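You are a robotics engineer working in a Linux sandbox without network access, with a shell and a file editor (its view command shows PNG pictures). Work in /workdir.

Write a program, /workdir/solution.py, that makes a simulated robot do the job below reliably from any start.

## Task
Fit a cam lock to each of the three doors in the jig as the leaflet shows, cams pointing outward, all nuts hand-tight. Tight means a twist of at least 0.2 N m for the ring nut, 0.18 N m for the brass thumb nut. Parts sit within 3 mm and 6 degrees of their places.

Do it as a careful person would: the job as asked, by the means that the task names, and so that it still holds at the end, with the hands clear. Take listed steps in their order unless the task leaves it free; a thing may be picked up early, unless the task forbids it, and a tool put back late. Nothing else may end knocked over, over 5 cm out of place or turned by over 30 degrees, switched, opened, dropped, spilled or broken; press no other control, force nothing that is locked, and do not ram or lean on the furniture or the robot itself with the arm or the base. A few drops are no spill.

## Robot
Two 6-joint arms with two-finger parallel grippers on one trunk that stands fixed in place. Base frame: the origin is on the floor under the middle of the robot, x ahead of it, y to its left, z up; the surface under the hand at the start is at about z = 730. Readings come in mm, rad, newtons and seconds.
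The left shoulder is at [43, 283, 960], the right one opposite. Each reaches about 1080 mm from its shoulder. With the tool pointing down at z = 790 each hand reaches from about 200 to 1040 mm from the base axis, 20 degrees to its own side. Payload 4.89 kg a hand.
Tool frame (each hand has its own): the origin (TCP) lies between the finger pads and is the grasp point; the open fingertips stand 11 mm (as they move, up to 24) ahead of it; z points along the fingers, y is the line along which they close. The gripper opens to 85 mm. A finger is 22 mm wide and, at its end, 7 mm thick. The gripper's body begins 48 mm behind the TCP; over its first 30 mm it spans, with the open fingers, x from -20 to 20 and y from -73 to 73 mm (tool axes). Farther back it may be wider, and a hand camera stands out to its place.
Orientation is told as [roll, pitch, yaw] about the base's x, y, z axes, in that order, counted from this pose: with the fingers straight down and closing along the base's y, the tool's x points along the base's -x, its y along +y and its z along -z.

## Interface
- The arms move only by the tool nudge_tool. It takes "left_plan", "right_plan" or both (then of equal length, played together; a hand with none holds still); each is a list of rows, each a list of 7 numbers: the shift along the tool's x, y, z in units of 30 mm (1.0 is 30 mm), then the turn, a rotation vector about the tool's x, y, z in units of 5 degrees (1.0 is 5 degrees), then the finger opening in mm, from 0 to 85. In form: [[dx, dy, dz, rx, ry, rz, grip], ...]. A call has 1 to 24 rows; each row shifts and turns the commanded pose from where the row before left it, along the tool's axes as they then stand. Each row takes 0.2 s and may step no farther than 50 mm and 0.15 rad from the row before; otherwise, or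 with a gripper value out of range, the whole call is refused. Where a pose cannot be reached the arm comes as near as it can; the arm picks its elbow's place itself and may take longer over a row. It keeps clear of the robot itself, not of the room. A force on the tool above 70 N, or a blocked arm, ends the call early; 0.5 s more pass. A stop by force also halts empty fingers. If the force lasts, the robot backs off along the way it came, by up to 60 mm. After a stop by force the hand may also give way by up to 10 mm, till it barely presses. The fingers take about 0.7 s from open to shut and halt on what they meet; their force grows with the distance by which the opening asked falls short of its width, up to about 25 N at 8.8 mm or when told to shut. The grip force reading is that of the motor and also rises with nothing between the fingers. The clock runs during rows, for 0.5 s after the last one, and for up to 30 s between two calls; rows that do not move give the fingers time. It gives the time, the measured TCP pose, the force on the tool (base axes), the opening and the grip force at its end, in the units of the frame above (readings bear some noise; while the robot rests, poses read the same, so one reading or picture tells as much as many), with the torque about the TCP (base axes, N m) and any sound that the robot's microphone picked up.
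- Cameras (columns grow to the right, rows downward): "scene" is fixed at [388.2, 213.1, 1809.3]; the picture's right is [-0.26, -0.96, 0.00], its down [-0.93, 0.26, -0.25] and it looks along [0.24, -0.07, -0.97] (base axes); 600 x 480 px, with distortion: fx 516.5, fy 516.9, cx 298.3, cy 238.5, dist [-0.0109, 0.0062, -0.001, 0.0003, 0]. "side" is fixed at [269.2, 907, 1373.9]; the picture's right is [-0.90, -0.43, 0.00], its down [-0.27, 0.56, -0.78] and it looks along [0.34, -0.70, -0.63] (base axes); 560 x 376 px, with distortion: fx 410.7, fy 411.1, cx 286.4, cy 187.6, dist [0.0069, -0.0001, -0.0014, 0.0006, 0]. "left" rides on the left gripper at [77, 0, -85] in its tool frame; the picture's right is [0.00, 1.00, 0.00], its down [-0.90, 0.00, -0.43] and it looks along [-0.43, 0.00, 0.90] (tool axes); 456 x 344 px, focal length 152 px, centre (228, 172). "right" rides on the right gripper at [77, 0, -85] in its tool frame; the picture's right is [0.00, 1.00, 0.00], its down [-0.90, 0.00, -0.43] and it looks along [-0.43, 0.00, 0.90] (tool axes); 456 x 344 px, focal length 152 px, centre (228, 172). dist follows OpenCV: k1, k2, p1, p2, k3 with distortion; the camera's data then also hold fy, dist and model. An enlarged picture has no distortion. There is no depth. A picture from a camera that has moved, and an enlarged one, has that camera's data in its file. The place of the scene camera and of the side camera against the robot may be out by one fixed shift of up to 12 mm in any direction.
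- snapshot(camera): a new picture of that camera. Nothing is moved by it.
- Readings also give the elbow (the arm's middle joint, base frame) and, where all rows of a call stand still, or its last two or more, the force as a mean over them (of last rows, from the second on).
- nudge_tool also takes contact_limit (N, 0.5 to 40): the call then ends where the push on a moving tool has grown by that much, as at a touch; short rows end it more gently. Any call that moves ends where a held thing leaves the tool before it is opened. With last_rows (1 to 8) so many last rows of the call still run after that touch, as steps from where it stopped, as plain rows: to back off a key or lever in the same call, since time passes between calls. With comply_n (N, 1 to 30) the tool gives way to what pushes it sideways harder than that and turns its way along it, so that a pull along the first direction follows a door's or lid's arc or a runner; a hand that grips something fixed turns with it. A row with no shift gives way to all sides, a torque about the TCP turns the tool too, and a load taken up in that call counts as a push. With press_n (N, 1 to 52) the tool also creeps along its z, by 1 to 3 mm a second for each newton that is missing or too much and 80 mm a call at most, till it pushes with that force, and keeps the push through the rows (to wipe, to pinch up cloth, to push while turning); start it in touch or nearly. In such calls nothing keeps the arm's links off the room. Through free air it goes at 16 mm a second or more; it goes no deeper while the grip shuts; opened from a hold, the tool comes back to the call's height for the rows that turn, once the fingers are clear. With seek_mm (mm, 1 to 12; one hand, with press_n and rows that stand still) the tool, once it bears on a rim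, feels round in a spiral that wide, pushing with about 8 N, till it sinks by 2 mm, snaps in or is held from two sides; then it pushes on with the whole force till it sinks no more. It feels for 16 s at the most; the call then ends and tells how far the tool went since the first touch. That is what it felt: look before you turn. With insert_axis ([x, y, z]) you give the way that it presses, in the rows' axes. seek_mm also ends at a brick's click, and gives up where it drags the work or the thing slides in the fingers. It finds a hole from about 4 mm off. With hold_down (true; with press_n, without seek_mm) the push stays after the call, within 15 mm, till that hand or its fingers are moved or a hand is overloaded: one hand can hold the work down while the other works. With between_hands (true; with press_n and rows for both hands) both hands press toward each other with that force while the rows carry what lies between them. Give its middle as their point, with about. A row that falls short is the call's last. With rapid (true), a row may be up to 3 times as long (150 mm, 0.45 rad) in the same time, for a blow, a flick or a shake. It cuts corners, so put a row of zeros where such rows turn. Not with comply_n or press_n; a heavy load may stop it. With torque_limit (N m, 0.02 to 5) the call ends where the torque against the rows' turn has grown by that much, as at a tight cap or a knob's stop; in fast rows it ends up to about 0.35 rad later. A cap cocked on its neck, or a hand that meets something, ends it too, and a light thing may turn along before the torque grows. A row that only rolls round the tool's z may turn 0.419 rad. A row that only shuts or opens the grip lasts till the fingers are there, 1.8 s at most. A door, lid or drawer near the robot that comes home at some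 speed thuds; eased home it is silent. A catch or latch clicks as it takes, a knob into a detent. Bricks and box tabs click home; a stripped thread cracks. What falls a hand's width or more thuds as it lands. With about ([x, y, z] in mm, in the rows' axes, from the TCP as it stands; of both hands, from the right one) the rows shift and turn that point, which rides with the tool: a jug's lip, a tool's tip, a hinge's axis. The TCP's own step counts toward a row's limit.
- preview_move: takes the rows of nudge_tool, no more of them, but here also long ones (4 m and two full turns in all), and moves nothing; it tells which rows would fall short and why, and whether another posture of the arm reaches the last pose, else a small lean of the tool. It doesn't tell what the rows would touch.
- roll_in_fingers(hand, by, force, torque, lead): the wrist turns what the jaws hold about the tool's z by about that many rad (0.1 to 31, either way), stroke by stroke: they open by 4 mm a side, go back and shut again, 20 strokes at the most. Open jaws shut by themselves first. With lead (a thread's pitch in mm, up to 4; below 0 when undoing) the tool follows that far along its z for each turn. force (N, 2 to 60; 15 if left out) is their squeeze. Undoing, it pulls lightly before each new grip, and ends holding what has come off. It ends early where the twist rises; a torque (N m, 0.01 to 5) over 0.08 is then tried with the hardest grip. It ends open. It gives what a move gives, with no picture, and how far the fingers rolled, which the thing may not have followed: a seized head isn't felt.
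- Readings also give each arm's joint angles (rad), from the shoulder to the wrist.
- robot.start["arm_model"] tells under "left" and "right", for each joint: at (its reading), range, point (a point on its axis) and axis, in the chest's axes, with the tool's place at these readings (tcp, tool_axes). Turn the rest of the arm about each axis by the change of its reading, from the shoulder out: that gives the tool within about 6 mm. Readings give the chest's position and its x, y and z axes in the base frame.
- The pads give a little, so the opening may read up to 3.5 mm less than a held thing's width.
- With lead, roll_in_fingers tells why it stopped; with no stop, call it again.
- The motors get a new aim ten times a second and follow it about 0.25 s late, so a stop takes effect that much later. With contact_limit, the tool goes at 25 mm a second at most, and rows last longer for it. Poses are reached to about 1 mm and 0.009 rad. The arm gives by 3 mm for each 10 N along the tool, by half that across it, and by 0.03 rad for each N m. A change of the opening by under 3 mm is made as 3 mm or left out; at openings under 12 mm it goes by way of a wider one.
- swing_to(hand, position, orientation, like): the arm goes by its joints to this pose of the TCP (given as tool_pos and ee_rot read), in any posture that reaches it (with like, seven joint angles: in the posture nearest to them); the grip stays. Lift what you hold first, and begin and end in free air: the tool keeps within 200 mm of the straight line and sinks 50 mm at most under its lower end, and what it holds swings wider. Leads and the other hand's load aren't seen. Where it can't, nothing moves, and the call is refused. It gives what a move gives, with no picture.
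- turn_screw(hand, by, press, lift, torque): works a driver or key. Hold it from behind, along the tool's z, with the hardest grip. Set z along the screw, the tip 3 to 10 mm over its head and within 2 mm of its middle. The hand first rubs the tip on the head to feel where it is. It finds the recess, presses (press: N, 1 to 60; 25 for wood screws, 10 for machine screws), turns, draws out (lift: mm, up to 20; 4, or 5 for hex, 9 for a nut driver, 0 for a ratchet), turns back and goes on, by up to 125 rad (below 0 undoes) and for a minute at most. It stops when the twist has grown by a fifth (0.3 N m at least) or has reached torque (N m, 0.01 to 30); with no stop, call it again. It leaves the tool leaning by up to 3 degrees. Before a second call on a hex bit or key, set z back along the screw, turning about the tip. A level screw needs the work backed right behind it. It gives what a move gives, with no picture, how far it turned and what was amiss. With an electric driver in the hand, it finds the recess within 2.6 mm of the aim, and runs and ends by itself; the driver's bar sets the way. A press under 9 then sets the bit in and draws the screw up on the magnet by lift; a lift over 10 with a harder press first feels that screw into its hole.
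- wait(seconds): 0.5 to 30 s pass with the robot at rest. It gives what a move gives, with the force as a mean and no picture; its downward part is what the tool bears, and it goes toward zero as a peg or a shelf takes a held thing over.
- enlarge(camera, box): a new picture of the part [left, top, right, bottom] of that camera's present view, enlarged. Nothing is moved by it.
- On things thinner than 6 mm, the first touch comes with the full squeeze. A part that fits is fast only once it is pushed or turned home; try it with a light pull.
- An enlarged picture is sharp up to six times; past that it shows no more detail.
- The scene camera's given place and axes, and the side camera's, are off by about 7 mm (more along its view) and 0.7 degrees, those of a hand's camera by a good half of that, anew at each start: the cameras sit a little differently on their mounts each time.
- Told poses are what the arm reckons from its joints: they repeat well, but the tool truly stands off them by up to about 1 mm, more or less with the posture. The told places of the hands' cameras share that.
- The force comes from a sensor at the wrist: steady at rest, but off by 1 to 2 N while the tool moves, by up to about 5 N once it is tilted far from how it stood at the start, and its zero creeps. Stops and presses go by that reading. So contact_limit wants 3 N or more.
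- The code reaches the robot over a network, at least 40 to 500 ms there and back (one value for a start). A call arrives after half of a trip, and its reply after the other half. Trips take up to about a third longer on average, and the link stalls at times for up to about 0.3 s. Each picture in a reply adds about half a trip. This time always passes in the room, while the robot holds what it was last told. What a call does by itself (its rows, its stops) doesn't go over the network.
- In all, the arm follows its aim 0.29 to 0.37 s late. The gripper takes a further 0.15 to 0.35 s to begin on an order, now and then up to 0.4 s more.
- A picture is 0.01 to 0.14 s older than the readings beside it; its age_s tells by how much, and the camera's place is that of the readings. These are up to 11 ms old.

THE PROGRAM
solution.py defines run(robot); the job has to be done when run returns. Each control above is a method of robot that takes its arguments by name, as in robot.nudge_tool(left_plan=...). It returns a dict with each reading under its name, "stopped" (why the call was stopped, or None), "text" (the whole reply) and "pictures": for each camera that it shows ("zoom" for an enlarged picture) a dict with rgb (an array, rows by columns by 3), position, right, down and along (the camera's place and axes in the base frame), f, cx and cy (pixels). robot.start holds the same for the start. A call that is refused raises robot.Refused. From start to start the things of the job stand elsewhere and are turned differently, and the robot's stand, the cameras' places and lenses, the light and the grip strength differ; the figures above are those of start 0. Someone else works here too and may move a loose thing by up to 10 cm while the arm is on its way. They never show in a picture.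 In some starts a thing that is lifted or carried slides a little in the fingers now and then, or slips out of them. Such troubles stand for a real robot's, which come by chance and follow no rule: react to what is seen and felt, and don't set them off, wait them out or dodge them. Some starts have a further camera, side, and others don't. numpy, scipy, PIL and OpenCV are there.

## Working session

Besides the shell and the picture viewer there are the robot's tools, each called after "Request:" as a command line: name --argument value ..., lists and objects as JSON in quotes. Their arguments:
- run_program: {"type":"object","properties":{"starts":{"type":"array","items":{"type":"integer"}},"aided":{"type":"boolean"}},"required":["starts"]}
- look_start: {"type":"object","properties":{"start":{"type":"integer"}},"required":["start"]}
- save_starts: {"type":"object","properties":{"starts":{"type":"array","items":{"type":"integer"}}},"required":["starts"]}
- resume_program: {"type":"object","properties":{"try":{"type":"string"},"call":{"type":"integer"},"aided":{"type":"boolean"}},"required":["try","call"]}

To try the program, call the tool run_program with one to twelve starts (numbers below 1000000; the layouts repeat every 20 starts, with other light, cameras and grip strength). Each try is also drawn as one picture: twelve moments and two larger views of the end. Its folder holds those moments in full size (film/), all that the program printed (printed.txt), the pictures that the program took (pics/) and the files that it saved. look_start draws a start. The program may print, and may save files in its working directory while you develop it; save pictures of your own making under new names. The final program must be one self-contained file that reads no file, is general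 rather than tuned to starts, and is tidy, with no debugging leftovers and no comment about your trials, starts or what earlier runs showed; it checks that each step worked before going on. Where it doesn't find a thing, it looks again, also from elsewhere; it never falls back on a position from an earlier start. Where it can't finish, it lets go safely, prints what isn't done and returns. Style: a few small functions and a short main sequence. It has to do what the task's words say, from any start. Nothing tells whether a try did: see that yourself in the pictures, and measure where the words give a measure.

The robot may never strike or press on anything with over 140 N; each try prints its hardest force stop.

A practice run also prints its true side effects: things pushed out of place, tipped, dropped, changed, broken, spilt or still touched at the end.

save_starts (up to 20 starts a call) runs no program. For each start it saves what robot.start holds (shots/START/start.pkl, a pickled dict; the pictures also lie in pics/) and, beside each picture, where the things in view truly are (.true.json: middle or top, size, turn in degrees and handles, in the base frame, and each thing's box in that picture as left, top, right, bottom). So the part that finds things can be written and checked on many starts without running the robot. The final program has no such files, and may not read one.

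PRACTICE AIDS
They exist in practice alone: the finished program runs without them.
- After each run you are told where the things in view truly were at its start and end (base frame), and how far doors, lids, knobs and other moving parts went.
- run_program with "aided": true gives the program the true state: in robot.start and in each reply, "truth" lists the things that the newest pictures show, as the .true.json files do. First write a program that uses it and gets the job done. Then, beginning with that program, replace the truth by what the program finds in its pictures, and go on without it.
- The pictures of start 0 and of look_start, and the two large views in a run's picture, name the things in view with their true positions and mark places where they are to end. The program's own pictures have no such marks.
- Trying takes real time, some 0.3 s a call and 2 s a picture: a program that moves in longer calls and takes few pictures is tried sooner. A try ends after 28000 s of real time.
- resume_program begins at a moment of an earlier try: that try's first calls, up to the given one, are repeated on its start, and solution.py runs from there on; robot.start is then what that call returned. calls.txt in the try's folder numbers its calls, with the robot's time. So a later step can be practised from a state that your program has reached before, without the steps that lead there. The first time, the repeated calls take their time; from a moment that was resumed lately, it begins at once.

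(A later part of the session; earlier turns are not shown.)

```bash
cd /workdir && cat src/f_bench.py
```

```text
# ---------------------------------------------------------------- the bench

class Relief:
    """The height of what stands on the bench, on a grid of 1 mm."""

    CORNER = np.array([100, -800])

    def __init__(self, table):
        self.heights = np.full((1200, 1800), table, np.float32)
        self.heights[BACK_WALL - self.CORNER[0]:] = self.heights[:, :SIDE_WALL - self.CORNER[1]] = table + 500

    def add(self, points):
        cells = points[:, :2] - self.CORNER
        low = np.maximum(np.floor(cells.min(0)).astype(int), 0)
        patch = self.heights[low[0]:int(cells[:, 0].max()) + 2, low[1]:int(cells[:, 1].max()) + 2]
        mask = np.zeros(patch.shape, np.uint8)
        cv2.fillConvexPoly(mask, cv2.convexHull(np.rint((cells - low)[:, ::-1]).astype(np.int32)), 1)
        np.maximum(patch, mask * points[:, 2].max(), out=patch, casting='unsafe')

    def widened(self, margin):
        wider = copy.copy(self)
        wider.heights = cv2.dilate(self.heights, cv2.getStructuringElement(cv2.MORPH_ELLIPSE, (2 * margin + 1,) * 2))
        return wider

    def at(self, points):
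        cells = np.clip(np.rint(points[..., :2] - self.CORNER).astype(int), 0, np.array(self.heights.shape) - 1)
        return self.heights[cells[..., 0], cells[..., 1]]

    def clearance(self, points):
        return (points[:, 2] - self.at(points)).min()


class Bench:
    """The two arms, and what is known of the things on the bench."""

    def __init__(self, robot):
        self.robot, self.scene = robot, Camera(robot, 'scene')
        self.arms = [Arm(robot, 'right'), Arm(robot, 'left')]
        self.working = None
        self.table = 730.
        self.jig, self.hues, self.fixtures = None, None, []
        self.loose, self.fitted = [], [{} for _ in STATIONS]
        self.empty = []         # places where a close look found nothing
        self.awkward = []       # places where a part could not be gripped

    def seat(self, kind, station):
        return self.jig @ shift(STATIONS[station], -36, 0) @ shift(*kind.seat)

    def parts(self):
        return self.loose + [part for stack in self.fitted for part in stack.values()]

    def hiding(self, part, point=None, within=70):
        """The planes of the other parts near this one, or near a point."""
        point = part.middle if part else point
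        return [planes for other in self.parts() if other is not part and distance(other.middle, point) < within
                for planes in other.planes]

    def relief(self, margin=0, without=None):
        relief = Relief(self.table)
        blocks = [apply(self.jig, corners) for corners in JIG_BLOCKS] if self.jig is not None else []
        for points in self.fixtures + blocks + [apply(part.pose, corners) + margin * UP for part in self.parts()
                                                if part is not without for corners in part.kind.shape.corners]:
            relief.add(points)
        return relief.widened(margin)

    # -------- getting about

    def spare_height(self, arm, poses, relief):
        """By how much the hand and its load clear the tallest parts and all else that is known, at these poses."""
        spare = np.inf
        for pose in poses:
            points = arm.body(pose, round(max(arm.width, arm.grip)) + 2, 16)
            if arm.part:
                points = np.vstack([points, apply(pose @ arm.held, arm.part.kind.shape.points)])
            spare = min(spare, relief.clearance(points) - 5, points[:, 2].min() - self.table - 66)
        return spare

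    def travel(self, arm, goal):
        """Rise as far as is needed, go across and come down on goal."""
        start, relief = arm.tool, self.relief(8)
        for height in min(start[2, 3], goal[2, 3]) + np.arange(0, 330, 8):
            tops = [shift(z=max(height - pose[2, 3], 0)) @ pose for pose in (start, goal)]
            if self.spare_height(arm, [tops[0]] + arm.path(*tops, 20), relief) >= 0:
                break
        else:
            raise Failed('no clear way')
        corners = [top for top, end in zip(tops, (start, goal)) if top[2, 3] > end[2, 3]]
        arm.go(*corners, goal)

    def nearest(self, point):
        return min(self.arms, key=lambda arm: arm.effort(point))

    def use(self, arm):
        """Clear the bench for this arm, or for the scene camera if it is None."""
        if self.working not in (arm, None):
            self.travel(self.working, self.working.parking)
        self.working = arm

    def close_views(self, arm, point, radius, roll=0., offsets=((45, 70), (-10, 0), (45, -70))):
        """Views of the point from several sides, with the last joint as near to roll as the room allows."""
        self.use(arm)
        relief, choices = self.relief(8), []
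        for trial in [roll, *np.arange(-160, 161, 40) * DEG]:
            poses = [arm.over(point, (*offset, 45 + radius), roll=trial) for offset in offsets]
            lifts = [max(-self.spare_height(arm, [pose], relief), 0) for pose in poses]
            poses = [shift(z=lift + .1) @ pose for lift, pose in zip(lifts, poses)]
            choices.append((sum(not arm.reaches(pose) for pose in poses), max(lifts) / 30 + abs(trial - roll), poses))
        poses = [pose for pose in min(choices, key=lambda choice: choice[:2])[2] if arm.reaches(pose)]
        if len(poses) < 2:
            raise Failed('cannot get a look')
        if distance(poses[-1][:3, 3], arm.tool[:3, 3]) < distance(poses[0][:3, 3], arm.tool[:3, 3]):
            poses.reverse()
        views = []
        for pose in poses:
            self.travel(arm, pose)
            views.append(arm.camera.look(point, radius))
        return views

    # -------- finding things

    def get_bearings(self):
        """Find the jig and what stands about, and make the three cameras agree."""
        for arm in self.arms:
            arm.go(shift(z=max(1000 - arm.tool[2, 3], 0)) @ arm.tool, arm.parking)
        overview = self.scene.look(np.array([650, 150, self.table]), 2000)
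        close = self.find_jig(overview)
        self.find_leaflet(overview)
        seen = self.jig
        self.jig = mean_pose([self.calibrate(arm) for arm in self.arms])
        self.table = self.jig[2, 3] - 20
        start = shift(*(self.jig - seen)[:3, 3] @ close.told[:3, :3])
        x = align(JIG, [close], lambda x: [inverse(close.told @ start @ shift(*x[:3]) @ turn(*x[3:])) @ self.jig],
                  (9, 9, 9, .012, .012, .012), (5, 4, 3, 2, 1, .7))
        self.scene.fix = start @ shift(*x[:3]) @ turn(*x[3:])
        self.find_leaflet(overview)
        self.survey()
        self.fixtures += [apply(part.pose, oblong(120, 170, 0)) for part in self.loose if part.kind is DOOR]     # their rack
        self.find_mat(overview)

    def find_jig(self, overview):
        woods = [blob for blob in overview.blobs(35, 14, .2, self.table + 20) if blob[0] > 9000 and 350 < blob[1][0] < 950]
        for _, middle in sorted(woods, key=lambda blob: abs(blob[0] - 48000)):
            view = self.scene.look(middle, 190)
            pose, backing = best_fit(JIG, [view], search(JIG, [view], level(range(0, 360, 2)), middle, (50, 50, 0), 2.),
                                     reach=1.5, spread=(5, 5, .01, .001, .001, .1), reaches=(5, 4, 3, 2, 1.5))
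            if backing > .4:
                self.jig = pose
                self.hues = [np.median(wrap(view.colours_at(apply(pose, [x, 22, 0]), 10)[0] - 120, 360) + 120) for x in STATIONS]
                return view
        raise Failed('the jig was not found')

    def find_leaflet(self, overview):
        leaning = [turn(z=side * DEG) @ turn(x=58 * DEG) for side in range(-116, -63, 2)]
        centre = np.array([self.jig[0, 3] + 270, self.jig[1, 3], self.table + 126])
        pose, _ = best_fit(LEAFLET, [overview], search(LEAFLET, [overview], leaning, centre, (120, 120, 0), 5.), reach=4,
                           spread=(30, 30, 1, .01, .01, .1), reaches=(20, 15, 10, 8, 6, 4), axes=np.eye(4))
        self.fixtures = [apply(pose, oblong(436, 4, 2, y=y)) for y in range(0, 303, 3)]

    def find_mat(self, overview):
        centre = np.r_[np.median([part.middle[:2] for part in self.loose if part.kind is not DOOR], 0), self.table + 8]
        pose, backing = best_fit(MAT, [overview], search(MAT, [overview], level(range(0, 180, 2)), centre, (90, 90, 0), 3.),
                                 reach=3, spread=(5, 5, .01, .001, .001, .05), reaches=(6, 5, 4, 3))
        if backing > .35:
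            view = self.scene.look(pose[:3, 3], 170)
            pose = refine(MAT, [view], pose, (3, 3, .01, .001, .001, .02), (4, 3, 2, 1.5))
            self.fixtures.append(apply(pose, oblong(240, 200, 0)))

    def calibrate(self, arm):
        """Correct a hand camera's told pose by views of the jig's marks. Gives the jig's pose."""
        self.use(arm)
        near = min((apply(self.jig, [x, -20, 0]) for x in STATIONS), key=lambda point: distance(point, arm.shoulder))
        middle, across = (2 * near + self.jig[:3, 3]) / 3, arm.wrist(near, -UP)[2]
        self.travel(arm, arm.over(near, (0, 0, 180)))
        views = [arm.camera.look(middle, 130)]
        guesses = search(JIG, views, [frame(0 * UP, UP, self.jig[:3, 0]) @ spin for spin in level(range(-3, 4))],
                         apply(self.jig, JIG.middle), (44, 44, 0), 2.)
        rough, _ = best_fit(JIG, views, guesses, reach=1.5, spread=(9, 9, 9, .001, .001, .05), reaches=(5, 4, 3, 2))
        for lean, roll in ((0, 140), (.55, 70), (-.55, 30), (.55, -30), (-.55, -70), (0, -140)):
            pose = arm.over(near, (20, 0, 105), lean * across - UP, roll * DEG)
            if arm.reaches(pose):
                self.travel(arm, pose)
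                views.append(arm.camera.look(near, 85))

        def poses(x):
            return shift(*x[:3]) @ turn(*x[3:6]), rough @ shift(*x[6:9]) @ turn(z=x[9])

        def seen(x):
            fix, jig = poses(x)
            return [inverse(view.told @ fix) @ jig for view in views]
        x = align(JIG, views, seen, (5, 5, 5, .01, .01, .01, 9, 9, 9, .03), (12, 10, 8, 7, 6, 5, 4, 3, 2, 1.5, 1, .7, .5, .4))
        arm.camera.fix, jig = poses(x)
        if support(JIG, views, jig) < .4:
            raise Failed(f'the {arm.side} camera does not agree with itself')
        return jig

    def find_doors(self, view):
        """Note the missing doors that the view shows plainly. Gives the doubtful ones, each with its credit."""
        doubtful = []
        for hue in self.hues:
            blobs = [blob for blob in view.blobs(hue, 7, .4, self.table + 26) if 2500 < blob[0] < 11000]
            for _, middle in sorted(blobs, key=lambda blob: abs(blob[0] - 6500)):
                if all(part.hue != hue for part in self.parts()):
                    close = view.camera.look(middle, 110)
                    guesses = search(DOOR.shape, [close], DOOR.turns, middle - 5 * UP, (36, 36, 0), 2.)
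                    pose, backing = best_fit(DOOR.shape, [close], guesses, reach=1, spread=(4, 4, .1, .01, .01, .1),
                                             reaches=(4, 3, 2, 1), axes=np.eye(4))
                    if backing > DOOR.far:
                        self.adopt(Part(DOOR, pose, hue))
                    else:
                        doubtful.append((1 + backing, Part(DOOR, shift(z=14) @ pose, hue)))
        return doubtful

    def inspect(self, arm, part):
        """Measure a loose part and its close neighbours with a hand camera. Gives the views."""
        neighbours = [other for other in self.loose if other is not part and DOOR not in (part.kind, other.kind)
                      and distance(other.points, part.middle).min() < 38]
        views = self.close_views(arm, part.middle, part.kind.shape.radius + (32 if neighbours else 18))
        for thing in [part] + neighbours:
            found = locate(thing.kind, views, thing.middle, (20, 20, 14), self.hiding(thing) if thing is not part else ())
            if found:
                thing.pose = found.pose
            elif thing is part:
                self.loose.remove(part)
                self.empty.append(part.middle)
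                raise Failed(f'the {part.kind.name} is not where it was seen')
        return views

    def missing(self):
        return [kind for kind in (DOOR, THUMB, RING, CAM, BARREL) if sum(part.kind is kind for part in self.parts()) < 3]

    def adopt(self, part):
        """Note a loose part if such a one is missing and no other is in its place. Tells whether it did."""
        rivals = [other for other in self.parts() if distance(part.middle, other.middle) < 18 or (part.kind is DOOR and other.hue == part.hue)]
        if rivals or part.kind not in self.missing():
            return False
        self.loose.append(part)
        return True

    def scan(self, camera, tile):
        """Note the missing small parts that one tile shows plainly. Gives the doubtful ones, each with its credit."""
        view, relief, around, doubtful = camera.look(tile, 130), self.relief(), self.relief(8), []
        spots = [spot for spot in view.spots(tile) if np.abs(spot - tile).max() < 80 and around.at(spot) < self.table + 70]
        for kind in [kind for kind in self.missing() if kind is not DOOR]:
            small = [part for part in self.parts() if part.kind is not DOOR]
            found = [(*recognise(kind, view, spot), spot) for spot in spots
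                     if all(distance(spot[:2], part.points[:, :2]).min() > 9 for part in small)]
            for part, backing, spot in sorted(found, key=lambda fit: -fit[1]):
                if backing > .65 * kind.far:
                    ground = max(np.median(relief.at(part.points)), self.table + 8)
                    ray = part.middle - view.pose[:3, 3]
                    part.pose = shift(*ray / ray[2] * (ground - part.points[:, 2].min())) @ part.pose
                    misses = sum(distance(part.middle, place) < 22 for place in self.empty)
                    if backing > kind.far and not misses and around.at(spot) < self.table + 19:
                        self.adopt(part)
                    else:
                        doubtful.append((backing / kind.far * .8 ** misses, part))
        return doubtful

    def verify(self, doubtful):
        """Take a close look at the likeliest of these finds, as long as parts of their kind are missing."""
        likeliest = [part for _, part in sorted(doubtful, key=lambda find: -find[0])]
        for part in itertools.islice(filter(self.adopt, likeliest), 8):
            try:
                self.inspect(self.nearest(part.middle), part)
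            except Failed:
                self.loose = [other for other in self.loose if other is not part]

    def survey(self, known=()):
        """Find the loose parts with the scene camera, and any that are still missing with the hand cameras."""
        self.use(None)
        self.loose = list(known)
        doubtful = self.find_doors(self.scene.look(self.jig[:3, 3], 2000))
        tiles = np.array(list(itertools.product(range(400, 1000, 150), range(-420, 700, 150), [self.table + 15])))
        tiles = sorted(tiles, key=lambda tile: distance(tile[:2], [650, self.jig[1, 3] - 270]))
        for tile in tiles:
            if set(self.missing()) - {DOOR}:
                doubtful += self.scan(self.scene, tile)
        self.verify(doubtful)
        doubtful = []
        for tile in tiles[::-1] if DOOR in self.missing() else tiles:
            arm = self.nearest(tile)
            lookout = arm.over(tile, (0, 0, 160))
            if self.missing() and arm.reaches(lookout) and self.spare_height(arm, [lookout], self.relief(8)) > 0:
                self.use(arm)
                self.travel(arm, lookout)
                doubtful += self.find_doors(arm.camera.look(tile, 300)) + self.scan(arm.camera, tile)
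        self.verify(doubtful)
```

```bash
cd /workdir && cat src/a_head.py src/b_cam.py src/c_vision.py
```

```text
"""Fit a cam lock to each of the three doors in the jig, in the order of the leaflet.

Lengths are in mm and poses are 4 x 4 matrices in the base frame.
"""
import collections
import contextlib
import copy
import functools
import itertools
from dataclasses import dataclass

import cv2
import numpy as np
from scipy import ndimage
from scipy.spatial import ConvexHull
from scipy.spatial.transform import Rotation

DEG = np.pi / 180
UP = np.array([0., 0., 1.])


class Failed(Exception):
    """A step did not work."""


# ---------------------------------------------------------------- geometry

def shift(x=0., y=0., z=0.):
    pose = np.eye(4)
    pose[:3, 3] = x, y, z
    return pose


def turn(x=0., y=0., z=0.):
    pose = np.eye(4)
    pose[:3, :3] = Rotation.from_rotvec([x, y, z]).as_matrix()
    return pose


def frame(origin, z, x):
    """The pose at origin with this z axis and its x axis as near to x as it can be."""
    z = unit(z)
    y = unit(np.cross(z, x))
    pose = np.eye(4)
    pose[:3] = np.c_[np.cross(y, z), y, z, origin]
    return pose


def mean_pose(poses):
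    mean = np.mean(poses, 0)
    return frame(mean[:3, 3], mean[:3, 2], mean[:3, 0])


def unit(v):
    return v / np.maximum(np.linalg.norm(v, axis=-1, keepdims=True), 1e-9)


def apply(pose, points):
    return np.asarray(points, float) @ pose[:3, :3].T + pose[:3, 3]


def inverse(pose):
    return np.linalg.inv(pose)


def rotation_vector(pose):
    return Rotation.from_matrix(pose[:3, :3]).as_rotvec()


def tilt(pose):
    return np.arccos(np.clip(pose[2, 2], -1, 1))


def yaw(pose):
    return np.arctan2(pose[1, 0], pose[0, 0])


def wrap(angle, period=2 * np.pi):
    return (angle + period / 2) % period - period / 2


def heading(angle):
    return np.array([np.cos(angle), np.sin(angle), 0.])


def distance(a, b):
    return np.linalg.norm(np.subtract(a, b), axis=-1)


# ---------------------------------------------------------------- cameras

def blur(image, sigma):
    return cv2.GaussianBlur(image.astype(np.float32), (0, 0), sigma)


def picture_pose(picture):
    return frame(picture['position'], np.array(picture['along']), np.array(picture['right']))


class Camera:
    """A fixed camera, or the one on an arm's hand. fix corrects its told pose."""

    def __init__(self, robot, name, arm=None):
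        self.robot, self.name, self.arm, self.fix = robot, name, arm, np.eye(4)
        picture = robot.start['pictures'][name]
        self.f, self.centre = picture['f'], np.array([picture['cx'], picture['cy']])
        self.size = np.array(picture['rgb'].shape[1::-1])
        self.mounts = []
        self.told(picture)

    @property
    def carrier(self):
        return self.arm.tool if self.arm else np.eye(4)

    def told(self, picture):
        """The told pose of a picture, steadied by the arm's own reading."""
        self.mounts.append(inverse(self.carrier) @ picture_pose(picture))
        return self.carrier @ mean_pose([self.mounts[-1], mean_pose(self.mounts)])

    def look(self, point, radius):
        """An enlarged view of what lies within radius of the point."""
        seen = apply(inverse(self.carrier @ mean_pose(self.mounts) @ self.fix), point)
        half = self.size / self.size[1] * np.clip(radius * self.f / seen[2], self.size[1] / 12, self.size[1] / 2 - 1)
        middle = np.clip(seen[:2] / seen[2] * self.f + self.centre, half, self.size - half)
        box = [int(round(x)) for x in (*(middle - half), *(middle + half))]
        return View(self.robot.enlarge(camera=self.name, box=box)['pictures']['zoom'], self)


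class View:
    """A picture, its edges and the camera that took it."""

    OPPONENT = np.array([[.33, .34, .33], [1., -1., 0.], [-.5, -.5, 1.]], np.float32)

    def __init__(self, picture, camera):
        self.camera, self.told, self.rgb = camera, camera.told(picture), picture['rgb']
        self.f, self.centre = picture['f'], np.array([picture['cx'], picture['cy']]) - .5
        self.blinds = camera.arm.blinds() if camera.arm else []
        down, right = np.gradient(blur(self.rgb @ self.OPPONENT.T, 1.1), axis=(0, 1))
        self.edges = ((right + 1j * down) ** 2).sum(2).astype(np.complex64)     # edge directions, doubled
        self.floor = max(4 * np.median(np.sqrt(np.abs(self.edges))), 1.)

    @property
    def pose(self):
        return self.told @ self.camera.fix

    def pixels(self, seen):
        return seen[..., :2] / seen[..., 2:] * self.f + self.centre

    def project(self, points):
        return self.pixels(apply(inverse(self.pose), points))

    def ray(self, pixels):
        flat = (np.asarray(pixels) - self.centre) / self.f
        return unit(np.concatenate([flat, np.ones_like(flat[..., :1])], -1) @ self.pose[:3, :3].T)

    def on_plane(self, pixels, z):
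        eye, ray = self.pose[:3, 3], self.ray(pixels)
        return eye + ray * (z - eye[2]) / ray[..., 2:]

    def scale(self, point):
        """mm per pixel at the point."""
        return apply(inverse(self.pose), point)[2] / self.f

    def inside(self, pixels, margin=3):
        return ((pixels > margin) & (pixels < np.array(self.rgb.shape[1::-1]) - margin)).all(-1)

    def outline(self, shape, seen, shown):
        """Pixels and edge normals (complex) of the shown points of a shape at the pose seen by the camera."""
        points = apply(seen, shape.points[shown])
        pixels = self.pixels(points)
        along = (self.pixels(points + shape.tangents[shown] @ seen[:3, :3].T * .1) - pixels) @ [1, 1j]
        length = np.abs(along) + 1e-9
        return pixels, 1j * along / length, shape.lengths[shown] * length * points[:, 2] / self.f * 10

    def match(self, shape, seen, reach, others=()):
        """For each visible point of the shape, the picture's edge that suits it best within reach."""
        pose = self.pose @ seen
        shown = np.flatnonzero(shape.visible(inverse(seen)[:3, 3]))
        for planes in (*self.blinds, *others):
            shown = shown[~hidden(apply(pose, shape.points[shown]), self.pose[:3, 3], planes)]
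        pixels, normals, lengths = self.outline(shape, seen, shown)
        keep = self.inside(pixels)
        shown, pixels, normals, lengths = shown[keep], pixels[keep], normals[keep], lengths[keep]
        scale = apply(seen, shape.points[shown])[:, 2] / self.f
        reach = max(reach * self.f / apply(seen, shape.middle)[2], 1.5)
        offsets = np.linspace(-reach - 1, reach + 1, 2 * int(reach + 2) + 1)
        line = (pixels @ [1, 1j])[:, None] + normals[:, None] * offsets
        edges = ndimage.map_coordinates(self.edges, [line.imag, line.real], order=1, mode='nearest')
        agree = (edges * normals[:, None].conj() ** 2).real
        size = np.sqrt(np.maximum(agree, 0))
        before, at, after = size[:, :-2], size[:, 1:-1], size[:, 2:]
        merit = at / (at + self.floor) * (agree / (np.abs(edges) + 1e-6))[:, 1:-1] ** 4 * (at >= before) * (at >= after)
        peak = offsets[1:-1] + np.diff(offsets)[0] * (after - before) / np.maximum(4 * at - 2 * before - 2 * after, 1e-6)
        near = np.exp(-(peak / reach) ** 2)
        best = np.arange(len(shown)), (merit * near * (at + 1e-6) ** .15).argmax(1)
        normals = np.c_[normals.real, normals.imag]
        return Match(shape.points[shown], pixels + normals * peak[best][:, None] * (merit[best] > 0)[:, None],
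                     normals * scale[:, None], lengths, merit[best], (merit * near)[best])

    def sharp_edges(self, least=0.):
        size = np.sqrt(np.abs(self.edges))
        sharp = np.maximum(size - .7 * blur(size, 2.5) - least * self.floor, 0)
        return sharp / (sharp + self.floor / 2), np.angle(self.edges)

    def responses(self, scale, cell):
        """Maps of how well the picture shows a sharp edge in each of 12 directions, a cell to the pixel."""
        strength, angle = self.sharp_edges()
        maps = []
        for k in range(12):
            answer = blur(strength * np.exp(4 * (np.cos(angle - k * np.pi / 6) - 1)), .7 * cell / scale)
            answer = cv2.resize(answer, None, fx=scale / cell, fy=scale / cell, interpolation=cv2.INTER_AREA)
            maps.append(answer - .7 * blur(answer, 3))
        return np.array(maps)

    def crowding(self, point):
        """A map of where edges of many directions crowd together, as on a small part near the point."""
        (strength, angle), scale = self.sharp_edges(.25), self.scale(point)
        every, *one_way = (blur(strength * share, 7 / scale) for share in (1, np.cos(angle), np.sin(angle)))
        return (every - np.hypot(*one_way)) / scale

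    def spots(self, point):
        """The places at the point's height where a small part may lie."""
        crowd = self.crowding(point)
        peaks = np.argwhere((crowd == ndimage.maximum_filter(crowd, int(16 / self.scale(point)))) & (crowd > .17))
        return self.on_plane(peaks[:, ::-1], point[2])

    def colours(self):
        """Hue in degrees and saturation of each pixel."""
        return cv2.split(cv2.cvtColor(blur(self.rgb, .7) / 255, cv2.COLOR_RGB2HSV))[:2]

    def colours_at(self, point, radius):
        rows, columns = np.indices(self.rgb.shape[:2])
        near = distance(np.dstack([columns, rows]), self.project(point)) < radius / self.scale(point)
        return [channel[near] for channel in self.colours()]

    def blobs(self, hue, within, saturation, z):
        """Area and middle of each patch of a colour, taken to lie at the height z."""
        hues, saturations = self.colours()
        mask = (np.abs(wrap(hues - hue, 360)) < within) & (saturations > saturation)
        _, _, stats, middles = cv2.connectedComponentsWithStats(ndimage.binary_opening(mask).astype(np.uint8))
        return [(area * self.scale(point) ** 2, point) for area, point in zip(stats[1:, 4], self.on_plane(middles[1:], z))]


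@dataclass
class Match:
    points: np.ndarray
    pixels: np.ndarray
    normals: np.ndarray
    lengths: np.ndarray
    merit: np.ndarray
    support: np.ndarray


# ---------------------------------------------------------------- shapes and their poses in pictures

def hidden(points, eye, planes):
    """Which points a convex solid, given by its planes, hides from the eye."""
    height = points @ planes[:, :3].T + planes[:, 3] + .05
    rate = (eye - points) @ planes[:, :3].T
    cross = -height / np.where(np.abs(rate) < 1e-9, 1e-9, rate)
    enter = np.where(rate < -1e-9, cross, 0).max(1, initial=0)
    return enter < np.where(rate >= -1e-9, cross, 1).min(1, initial=1)


def sphere(count):
    z = (2 * np.arange(count) + 1) / count - 1
    angle = np.arange(count) * np.pi * (3 - 5 ** .5)
    return np.c_[np.sqrt(1 - z * z) * np.cos(angle), np.sqrt(1 - z * z) * np.sin(angle), z]


def disc(radius, z, sides=32, flat=np.inf):
    angle = (np.arange(sides) + .5) * 2 * np.pi / sides
    return np.c_[np.clip(radius * np.cos(angle), -flat, flat), radius * np.sin(angle), np.full(sides, z)]


def oblong(width, length, z, x=0., y=0.):
    return np.array([[x + a * width / 2, y + b * length / 2, z] for a, b in ((-1, -1), (1, -1), (1, 1), (-1, 1))])


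def rounded(width, length, height, radius, y=0.):
    ball = np.vstack([disc(radius * np.cos(a) + .001, radius * np.sin(a), 12) for a in np.linspace(-90, 90, 7) * DEG])
    return [corner + ball for z in (radius, height - radius)
            for corner in oblong(width - 2 * radius, length - 2 * radius, z, y=y)]


class Shape:
    """Points on the edges of a thing made of convex solids, with closed lines on its top or bottom faces."""

    EYES = sphere(400)

    def __init__(self, solids, tops=(), bottoms=(), spacing=1.):
        edges, self.solids, self.corners, self.cache = [], [], [np.vstack(solid) for solid in solids], {}
        for corners in self.corners:
            hull = ConvexHull(corners)
            self.solids.append(np.unique(hull.equations.round(6), axis=0))
            for face, k in itertools.product(range(len(hull.simplices)), range(3)):
                normals = hull.equations[[face, hull.neighbors[face, k]], :3]
                if face < hull.neighbors[face, k] and normals[0] @ normals[1] < .9999:
                    edges.append((*corners[np.delete(hull.simplices[face], k)], *normals, normals[0] @ normals[1] < .8))
        for lines, normal in ((tops, UP), (bottoms, -UP)):
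            edges += [(a, b, normal, normal, True) for line in lines for a, b in zip(line, np.roll(line, 1, 0))]
        rows = []
        for a, b, left, right, crease in edges:
            count = int(np.ceil(distance(a, b) / spacing))
            rows += [(a + (b - a) * (k + .5) / count, unit(b - a), distance(a, b) / count, left, right, crease)
                     for k in range(count)]
        self.points, self.tangents, self.lengths, self.left, self.right, self.crease = map(np.array, zip(*rows))
        self.middle = (self.points.min(0) + self.points.max(0)) / 2
        self.radius = distance(self.points, self.middle).max()

    def visible(self, eye):
        left, right = (((eye - self.points) * normals).sum(1) > 0 for normals in (self.left, self.right))
        shown = np.where(self.crease, left | right, left ^ right)
        for planes in self.solids:
            shown[shown] = ~hidden(self.points[shown], eye, planes)
        return shown

    def roughly_visible(self, eye):
        k = (self.EYES @ (eye - self.middle)).argmax()
        if k not in self.cache:
            self.cache[k] = np.flatnonzero(self.visible(self.middle + self.EYES[k] * 1000))
        return self.cache[k]

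    def planes(self, pose):
        return [planes @ inverse(pose) for planes in self.solids]


def search(shape, views, turns, centre, extent, cell=1., count=6):
    """The best few poses of a shape among these turns, with its middle within extent of centre."""
    places = np.array(list(itertools.product(*[np.arange(-e, e + .01, cell) for e in extent]))) + centre
    poses = [shift(*centre) @ rotation @ shift(*-shape.middle) for rotation in turns]
    total = np.zeros((len(turns), len(places)), np.float32)
    for view in views:
        scale = view.scale(centre)
        offsets = np.rint((view.project(places) - view.project(centre)) * scale / cell).astype(int)
        low, span = offsets.min(0), np.ptp(offsets, axis=0) + 1
        pad = int(np.abs(offsets).max()) + 2
        maps = np.pad(view.responses(scale, cell), ((0, 0), (pad, pad), (pad, pad)))
        windows = np.lib.stride_tricks.sliding_window_view(maps, span[::-1], axis=(1, 2))
        camera = inverse(view.pose)
        for row, pose in zip(total, poses):
            seen = camera @ pose
            pixels, normals, lengths = view.outline(shape, seen, shape.roughly_visible(-seen[:3, 3] @ seen[:3, :3]))
            keep = view.inside(pixels)
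            x, y = (np.rint((pixels[keep] + .5) * scale / cell - .5).astype(int) + pad + low).T
            direction = np.rint(np.angle(normals[keep]) * 12 / np.pi).astype(int) % 12
            _, same, counts = np.unique(np.ravel_multi_index((direction, y, x), maps.shape), False, True, True)
            weights = np.minimum(lengths[keep], cell / counts[same])        # edges that coincide count once
            answer = np.tensordot(weights.astype(np.float32), windows[direction, y, x], 1)
            row += answer[offsets[:, 1] - low[1], offsets[:, 0] - low[0]] / np.sqrt(weights.sum() + lengths[~keep].sum())
    found = []
    for k in np.argsort(-total.max(1)):
        pose = shift(*places[total[k].argmax()] - centre) @ poses[k]
        if all(pose[:3, 2] @ other[:3, 2] < .97 or distance(pose[:3, 3], other[:3, 3]) > 3 * cell for other in found):
            found.append(pose)
        if len(found) == count:
            break
    return found


def align(shape, views, seen, spread, reaches, others=()):
    """The numbers x, expected within spread of zero, at which the poses seen(x) lay the shape on the views' edges."""
    x, spread = np.zeros(len(spread)), np.array(spread, float)
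    for reach in reaches:
        matches = [view.match(shape, pose, reach, others) for view, pose in zip(views, seen(x))]
        weight = np.concatenate([match.lengths * match.merit for match in matches]) / .6 ** 2

        def misfit(x):
            return np.concatenate([((view.pixels(apply(pose, match.points)) - match.pixels) * match.normals).sum(1)
                                   for view, pose, match in zip(views, seen(x), matches)])
        errors = misfit(x)
        slopes = np.array([(misfit(x + step) - errors) / 1e-4 for step in np.eye(len(x)) * 1e-4]).T
        change = np.zeros(len(x))
        for _ in range(4):
            trust = weight / (1 + ((errors + slopes @ change) / (reach / 3)) ** 2)
            change = -np.linalg.solve(slopes.T * trust @ slopes + np.diag(spread ** -2),
                                      slopes.T * trust @ errors + x / spread ** 2)
        x += change
    return x


def refine(shape, views, pose, spread=(4, 4, 4, .2, .2, .3), reaches=(2, 1.5, 1, .7, .5, .4), others=(), axes=None):
    """The pose near this one that suits the views best. spread: likely shifts and turns, in axes or else its own."""
    axes = pose if axes is None else axes
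    pivot = frame(apply(pose, shape.middle), axes[:3, 2], axes[:3, 0])
    cameras, rest = [inverse(view.pose) for view in views], inverse(pivot) @ pose

    def moved(x):
        return pivot @ shift(*x[:3]) @ turn(*x[3:]) @ rest
    return moved(align(shape, views, lambda x: cameras @ moved(x), spread, reaches, others))


def support(shape, views, pose, others=(), reach=.4):
    """The share of the shape's visible edges that the views bear out."""
    matches = [view.match(shape, inverse(view.pose) @ pose, reach, others) for view in views]
    return sum(match.lengths @ match.support for match in matches) / (sum(match.lengths.sum() for match in matches) + 5)
```

```bash
cd /workdir && cat src/d_arm.py src/g_grasp.py
```

```text
# ---------------------------------------------------------------- arms

SIDE_WALL, BACK_WALL = -550, 1040       # y and x that the arms keep clear of


def fingertip(opening):
    """How far the fingertips stand ahead of the TCP."""
    return np.sqrt(57.5 ** 2 - (opening / 2 - 5.5) ** 2) - 33


def block(low, high, spacing):
    """Points all over the faces of a box."""
    axes = [np.linspace(a, b, int(np.ceil((b - a) / spacing)) + 1) for a, b in zip(low, high)]
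    points = np.stack(np.meshgrid(*axes), -1).reshape(-1, 3)
    return points[((points == low) | (points == high)).any(1)]


PALM = np.vstack([block((-22, -68, -95), (22, 68, -46), 7), block((-44, -44, -300), (44, 44, -72), 11),
                  block((44, -22, -125), (102, 22, -64), 7)])


@functools.lru_cache(None)
def hand_points(opening, width):
    """Points on the hand, in the tool frame, with the room that its fingers sweep in closing on this width."""
    tip = fingertip(width)
    finger = np.vstack([block((-11, width / 2 + 2, tip - 32), (11, opening / 2 + 7, tip), 2.5),
                        block((-8, opening / 2 + 7, tip - 32), (8, opening / 2 + 13, tip - 7), 3),
                        block((-20, width / 2, -48), (20, opening / 2 + 32, tip - 32), 6)])
    return np.vstack([finger, finger * [1, -1, 1], PALM])


class Arm:
    """One arm with its gripper and hand camera. Moves are reckoned from the measured pose."""

    def __init__(self, robot, side):
        self.robot, self.side, self.reply, self.grip = robot, side, robot.start, 85.
        self.sign = 1 if side == 'left' else -1
        self.shoulder = robot.start['arm_model'][side]['point'][0] + np.array(robot.start['chest position'])
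        self.camera = Camera(robot, side, self)
        self.parking = self.hand(self.shoulder + ([200, 190, 240] if side == 'left' else [250, 30, 240]))
        self.part, self.held = None, None       # the part in its fingers, and its pose in the tool frame

    def read(self, name):
        return np.array(self.reply[f'{self.side}_{name}'])

    @property
    def tool(self):
        pose = shift(*self.read('tool_pos'))
        pose[:3, :3] = Rotation.from_euler('xyz', self.read('ee_rot')).as_matrix() @ np.diag([-1., 1., -1.])
        return pose

    @property
    def width(self):
        return float(self.read('gripper_width'))

    def blinds(self):
        """The planes of the finger pads, which hide things from the camera."""
        half, tip = self.width / 2, fingertip(min(self.width, 85))
        pads = [block((-11, half + .3, tip - 38), (11, half + 7.5, tip), 99) * [1, side, 1] for side in (1, -1)]
        return [ConvexHull(apply(self.tool, pad)).equations for pad in pads]

    def body(self, pose, opening, width):
        """Points on the hand and the wrist with the tool at pose."""
        inner = self.wrist(pose[:3, 3], pose[:3, 2])[1]
        return np.vstack([apply(pose, hand_points(opening, width)), inner + 80 * sphere(60)])

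    def wrist(self, point, z):
        """The middles of the two wrist joints, and the axis of the shoulder, elbow and inner wrist joint."""
        outer = point - 242 * z
        out = (outer - self.shoulder)[:2]
        bearing = np.arctan2(out[1], out[0]) + self.sign * np.arcsin(133.3 / max(np.linalg.norm(out), 140))
        across = heading(bearing + np.pi / 2)
        return outer, outer - 100 * unit(np.cross(z, across)), across

    def hand(self, point, z=-UP, roll=0.):
        """The tool pose at point with the fingers along z and the last joint at roll."""
        outer, inner, _ = self.wrist(np.array(point, float), unit(z))
        return frame(point, z, inner - outer) @ turn(z=roll)

    def over(self, point, offset, z=-UP, roll=0.):
        """The tool pose from which the point lies at offset."""
        pose = self.hand(point, z, roll)
        for _ in range(3):
            pose = self.hand(point - pose[:3, :3] @ offset, z, roll)
        return pose

    def roll(self, pose):
        return yaw(inverse(self.hand(pose[:3, 3], pose[:3, 2])) @ pose)

    def stretch(self, pose):
        _, inner, across = self.wrist(pose[:3, 3], pose[:3, 2])
        return np.linalg.norm(np.cross(inner - self.shoulder, across))

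    def effort(self, point):
        """How far the arm has to stretch to work at the point."""
        return self.stretch(self.hand(point + 70 * UP))

    def reaches(self, pose):
        _, inner, across = self.wrist(pose[:3, 3], pose[:3, 2])
        forearm = inner + 127 * self.sign * across
        return (250 < self.stretch(pose) < 800 and abs(self.roll(pose)) < 168 * DEG
                and abs(across @ pose[:3, 2]) < np.sin(72 * DEG) and forearm[1] > SIDE_WALL + 70)

    def path(self, start, goal, step=45.):
        """Poses along a straight line, with the last joint kept within its range."""
        rolls = self.roll(start), self.roll(goal)
        swing = np.hypot(np.arccos(np.clip(start[:3, 2] @ goal[:3, 2], -1, 1)), rolls[1] - rolls[0])
        count = int(max(distance(start[:3, 3], goal[:3, 3]) / step, swing / .14)) + 1
        while True:
            poses = [self.hand(start[:3, 3] * (1 - t) + goal[:3, 3] * t, start[:3, 2] * (1 - t) + goal[:3, 2] * t,
                               rolls[0] * (1 - t) + rolls[1] * t) for t in np.linspace(0, 1, count + 1)]
            if all(np.linalg.norm(rotation_vector(inverse(a) @ b)) < .148 for a, b in zip(poses, poses[1:])):
                return poses[1:]
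            count += 1

    def play(self, steps, rest=0, **how):
        """Make these steps, each in the tool's own axes. Gives the reason for an early stop, or None."""
        rows = [np.r_[step[:3, 3] / 30, rotation_vector(step) / (5 * DEG), self.grip].tolist()
                for step in steps + [np.eye(4)] * rest]
        for first in range(0, len(rows), 24):
            self.reply = self.robot.nudge_tool(**{f'{self.side}_plan': rows[first:first + 24]}, **how)
            if self.reply['stopped']:
                break
        return self.reply['stopped']

    def move(self, *goals, step=45., rest=2, **how):
        poses = [pose for start, goal in zip((self.tool,) + goals, goals) for pose in self.path(start, goal, step)]
        return self.play([inverse(a) @ b for a, b in zip([self.tool] + poses, poses)], rest, **how)

    def spin(self, angle, step=.41, **how):
        """Turn about the tool's axis, clockwise as the wrist sees it."""
        count = int(abs(angle) / step) + 1
        return self.play([turn(z=angle / count)] * count, **how)

    def go(self, *goals):
        """Move through free air."""
        for way in (goals, goals[-1:]):
            stopped = self.move(*way)
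            if stopped:
                raise Failed(f'the {self.side} arm was {stopped.split(";")[0]}')
            if distance(self.tool[:3, 3], goals[-1][:3, 3]) < 8:
                return
        raise Failed(f'the {self.side} arm did not get there')

    def settle(self, goal, within=.25):
        """Make up for the small error that a move leaves."""
        for _ in range(4):
            error = inverse(self.tool) @ goal
            if np.linalg.norm(error[:3, 3]) < within and np.linalg.norm(rotation_vector(error)) < .006:
                break
            self.go(goal)

        self.grip = float(np.clip(opening, 0, 85))
        self.play([], rest=3)


# ---------------------------------------------------------------- picking up and putting down

APPROACH = shift(z=-35)     # from where the hand goes straight for a part


@dataclass
class Grasp:
    tool: np.ndarray        # in the frame of the part
    opening: int


def grip_pose(kind, lean, aside=0.):
    """The tool pose, in the frame of a part, with the fingers leaning against its axis and moved aside."""
    sine, cosine = np.sin(lean * DEG), np.cos(lean * DEG)
    tips = frame((0, 3 * sine, kind.tips + 11 * abs(sine)), np.array([0, sine, -cosine]), np.array([0, cosine, sine]))
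    return tips @ shift(np.copysign(aside, lean), 0, -fingertip(kind.width))


def plan_grasp(bench, arm, part, period, leans, asides=(0,), suits=lambda held: True):
    """The easiest of these grasps that touches nothing else, or None."""
    kind, choices = part.kind, []
    for spin, lean, aside in itertools.product(level(range(0, 360, period)), leans, asides):
        grip = spin @ grip_pose(kind, lean, aside)
        tool = part.pose @ grip
        slant = np.pi - tilt(tool)
        if slant < 54 * DEG and arm.reaches(tool) and arm.reaches(tool @ APPROACH) and suits(inverse(grip)):
            cost = 2 * slant + abs(lean) / 60 + aside / 3 + 6 * abs(tool[2, 1]) + abs(arm.roll(tool)) / 3
            choices += [(cost + .7 * slack + (spare < 12) + (margin < 4), margin,
                         Grasp(grip @ shift(z=-slack), kind.width + spare))
                        for slack, spare, margin in itertools.product(range(4), (12, 7), (4, 1))]
    reliefs = {margin: bench.relief(margin, without=part) for margin in (4, 1)}
    for _, margin, grasp in sorted(choices, key=lambda choice: choice[0]):
        if all(reliefs[margin].clearance(arm.body(part.pose @ grasp.tool @ shift(z=-back), grasp.opening, kind.width)) > .7
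               for back in (0, 8, 17, 26, 35)):
            return grasp
    return None


def pick_up(bench, arm, part, grasp, views):
    """Go to the part, see that it is still there, and grip it."""
    kind, others = part.kind, bench.hiding(part)
    arm.grip = grasp.opening
    bench.travel(arm, part.pose @ grasp.tool @ APPROACH)
    view = arm.camera.look(part.middle, kind.shape.radius + 12)
    part.pose = refine(kind.shape, views + [view], part.pose, (1, 1, 1, .02, .02, .02), (1, .7, .5, .4), others)
    if support(kind.shape, [view], part.pose, others) < .6 * kind.near:
        raise Failed(f'the {kind.name} is no longer where it was')
    goal = part.pose @ grasp.tool
    arm.settle(goal @ APPROACH, .5)
    arm.move(goal, step=4, contact_limit=6)
    if distance(arm.tool[:3, 3], goal[:3, 3]) > 3:
        raise Failed(f'something is in the way of the {kind.name}')
    missed = (inverse(arm.tool) @ goal)[:3, 3]
    arm.set_grip(0)
    if not -2.6 < arm.width - kind.width < 3:
        arm.set_grip(grasp.opening)
        raise Failed(f'the fingers did not close on the {kind.name}')
    bench.loose.remove(part)
    arm.part, arm.held = part, shift(missed[0], 0, missed[2]) @ inverse(grasp.tool)


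def check_hold(arm):
    """See that the part is still in the fingers as it was gripped, and just how it sits there."""
    kind, expected = arm.part.kind, arm.tool @ arm.held
    if arm.width < kind.width - 3:
        raise Failed(f'the {kind.name} slipped out of the fingers')
    middle = apply(expected, kind.shape.middle)
    views = [arm.camera.look(middle, kind.shape.radius + 12)]
    pose, backing = best_fit(kind.shape, views, [expected], spread=(.5, .3, .5, .003, .02, .003),
                             reaches=(1, .7, .5, .4), axes=arm.tool)
    slides = [shift(*middle) @ turn(*arm.tool[:3, 1] * tip * DEG) @ shift(*-middle + arm.tool[:3, :3] @ [x, 0, z]) @ expected
              for x, z, tip in itertools.product((-3, 0, 3), (0, 3, 6), (-12, 0, 12))]
    slid, more = best_fit(kind.shape, views, slides, spread=(3, .3, 3, .003, .15, .003), reaches=(2, 1, .7, .4), axes=arm.tool)
    if more > 1.3 * backing:
        arm.held = inverse(arm.tool) @ slid
        raise Failed(f'the {kind.name} has slid in the fingers')
    arm.held = inverse(arm.tool) @ pose


def let_go(arm, opening):
    """Open the fingers and draw them back."""
    arm.part = None
    arm.set_grip(opening)
    arm.go(arm.tool @ APPROACH)


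def free_places(bench, near):
    """Points on the bare bench that both arms reach with ease, nearest first."""
    relief = bench.relief(48)
    places = [np.array([x, y, bench.table]) for x in range(400, 720, 20) for y in range(-300, 320, 20)]
    places = [place for place in places if relief.at(place) < bench.table + 1
              and all(arm.stretch(arm.hand(place + 60 * UP)) < 735 for arm in bench.arms)]
    return sorted(places, key=lambda place: distance(place, near))


def put_down(bench, arm):
    """Stand the held part on the bare bench or, where the grasp forbids that, lay it so that it can be stood up next."""
    part, relief, lying = arm.part, bench.relief(8), tilt(arm.held) < 110 * DEG
    rests = level(range(0, 360, 20))
    if lying:
        rests = [side @ turn(y=-98 * DEG) @ spin for side in level(range(0, 360, 30)) for spin in level(range(0, 360, 6))]
    rests = [shift(z=-apply(rest, part.kind.shape.points)[:, 2].min()) @ rest @ inverse(arm.held) for rest in rests]
    rests = [rest for rest in rests if tilt(rest) > 108 * DEG]

    def possible(goal):
        placed, tools = goal @ arm.held, [goal]
        if lying:
            tools.append(frame(apply(placed, 25 * UP) + 20 * UP, -.7 * placed[:3, 2] - UP, UP))
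        return (all(arm.reaches(pose) for tool in tools for pose in (tool, shift(z=90) @ tool, tool @ APPROACH))
                and relief.clearance(apply(placed, part.kind.shape.points)) > -4
                and all(relief.clearance(arm.body(pose, part.kind.width + 14, part.kind.width)) > -4
                        for tool in tools for pose in (tool, tool @ APPROACH)))

    def bother(goal):
        return (np.linalg.norm(rotation_vector(inverse(arm.tool) @ goal)) + abs(arm.roll(goal)) / 2 - 20 * tilt(goal)
                + 2 * abs(arm.wrist(goal[:3, 3], goal[:3, 2])[2] @ goal[:3, 2]))
    goals = (goal for place in free_places(bench, arm.tool[:3, 3])
             for goal in sorted((shift(*place) @ rest for rest in rests), key=bother) if possible(goal))
    goal = next(goals, None)
    if goal is None:
        raise Failed(f'there is no room for the {part.kind.name}')
    bench.travel(arm, shift(z=16) @ goal)
    arm.move(shift(z=-8) @ goal, step=2, contact_limit=4)
    part.pose = arm.tool @ arm.held
    bench.loose.append(part)
    let_go(arm, part.kind.width + 14)
```

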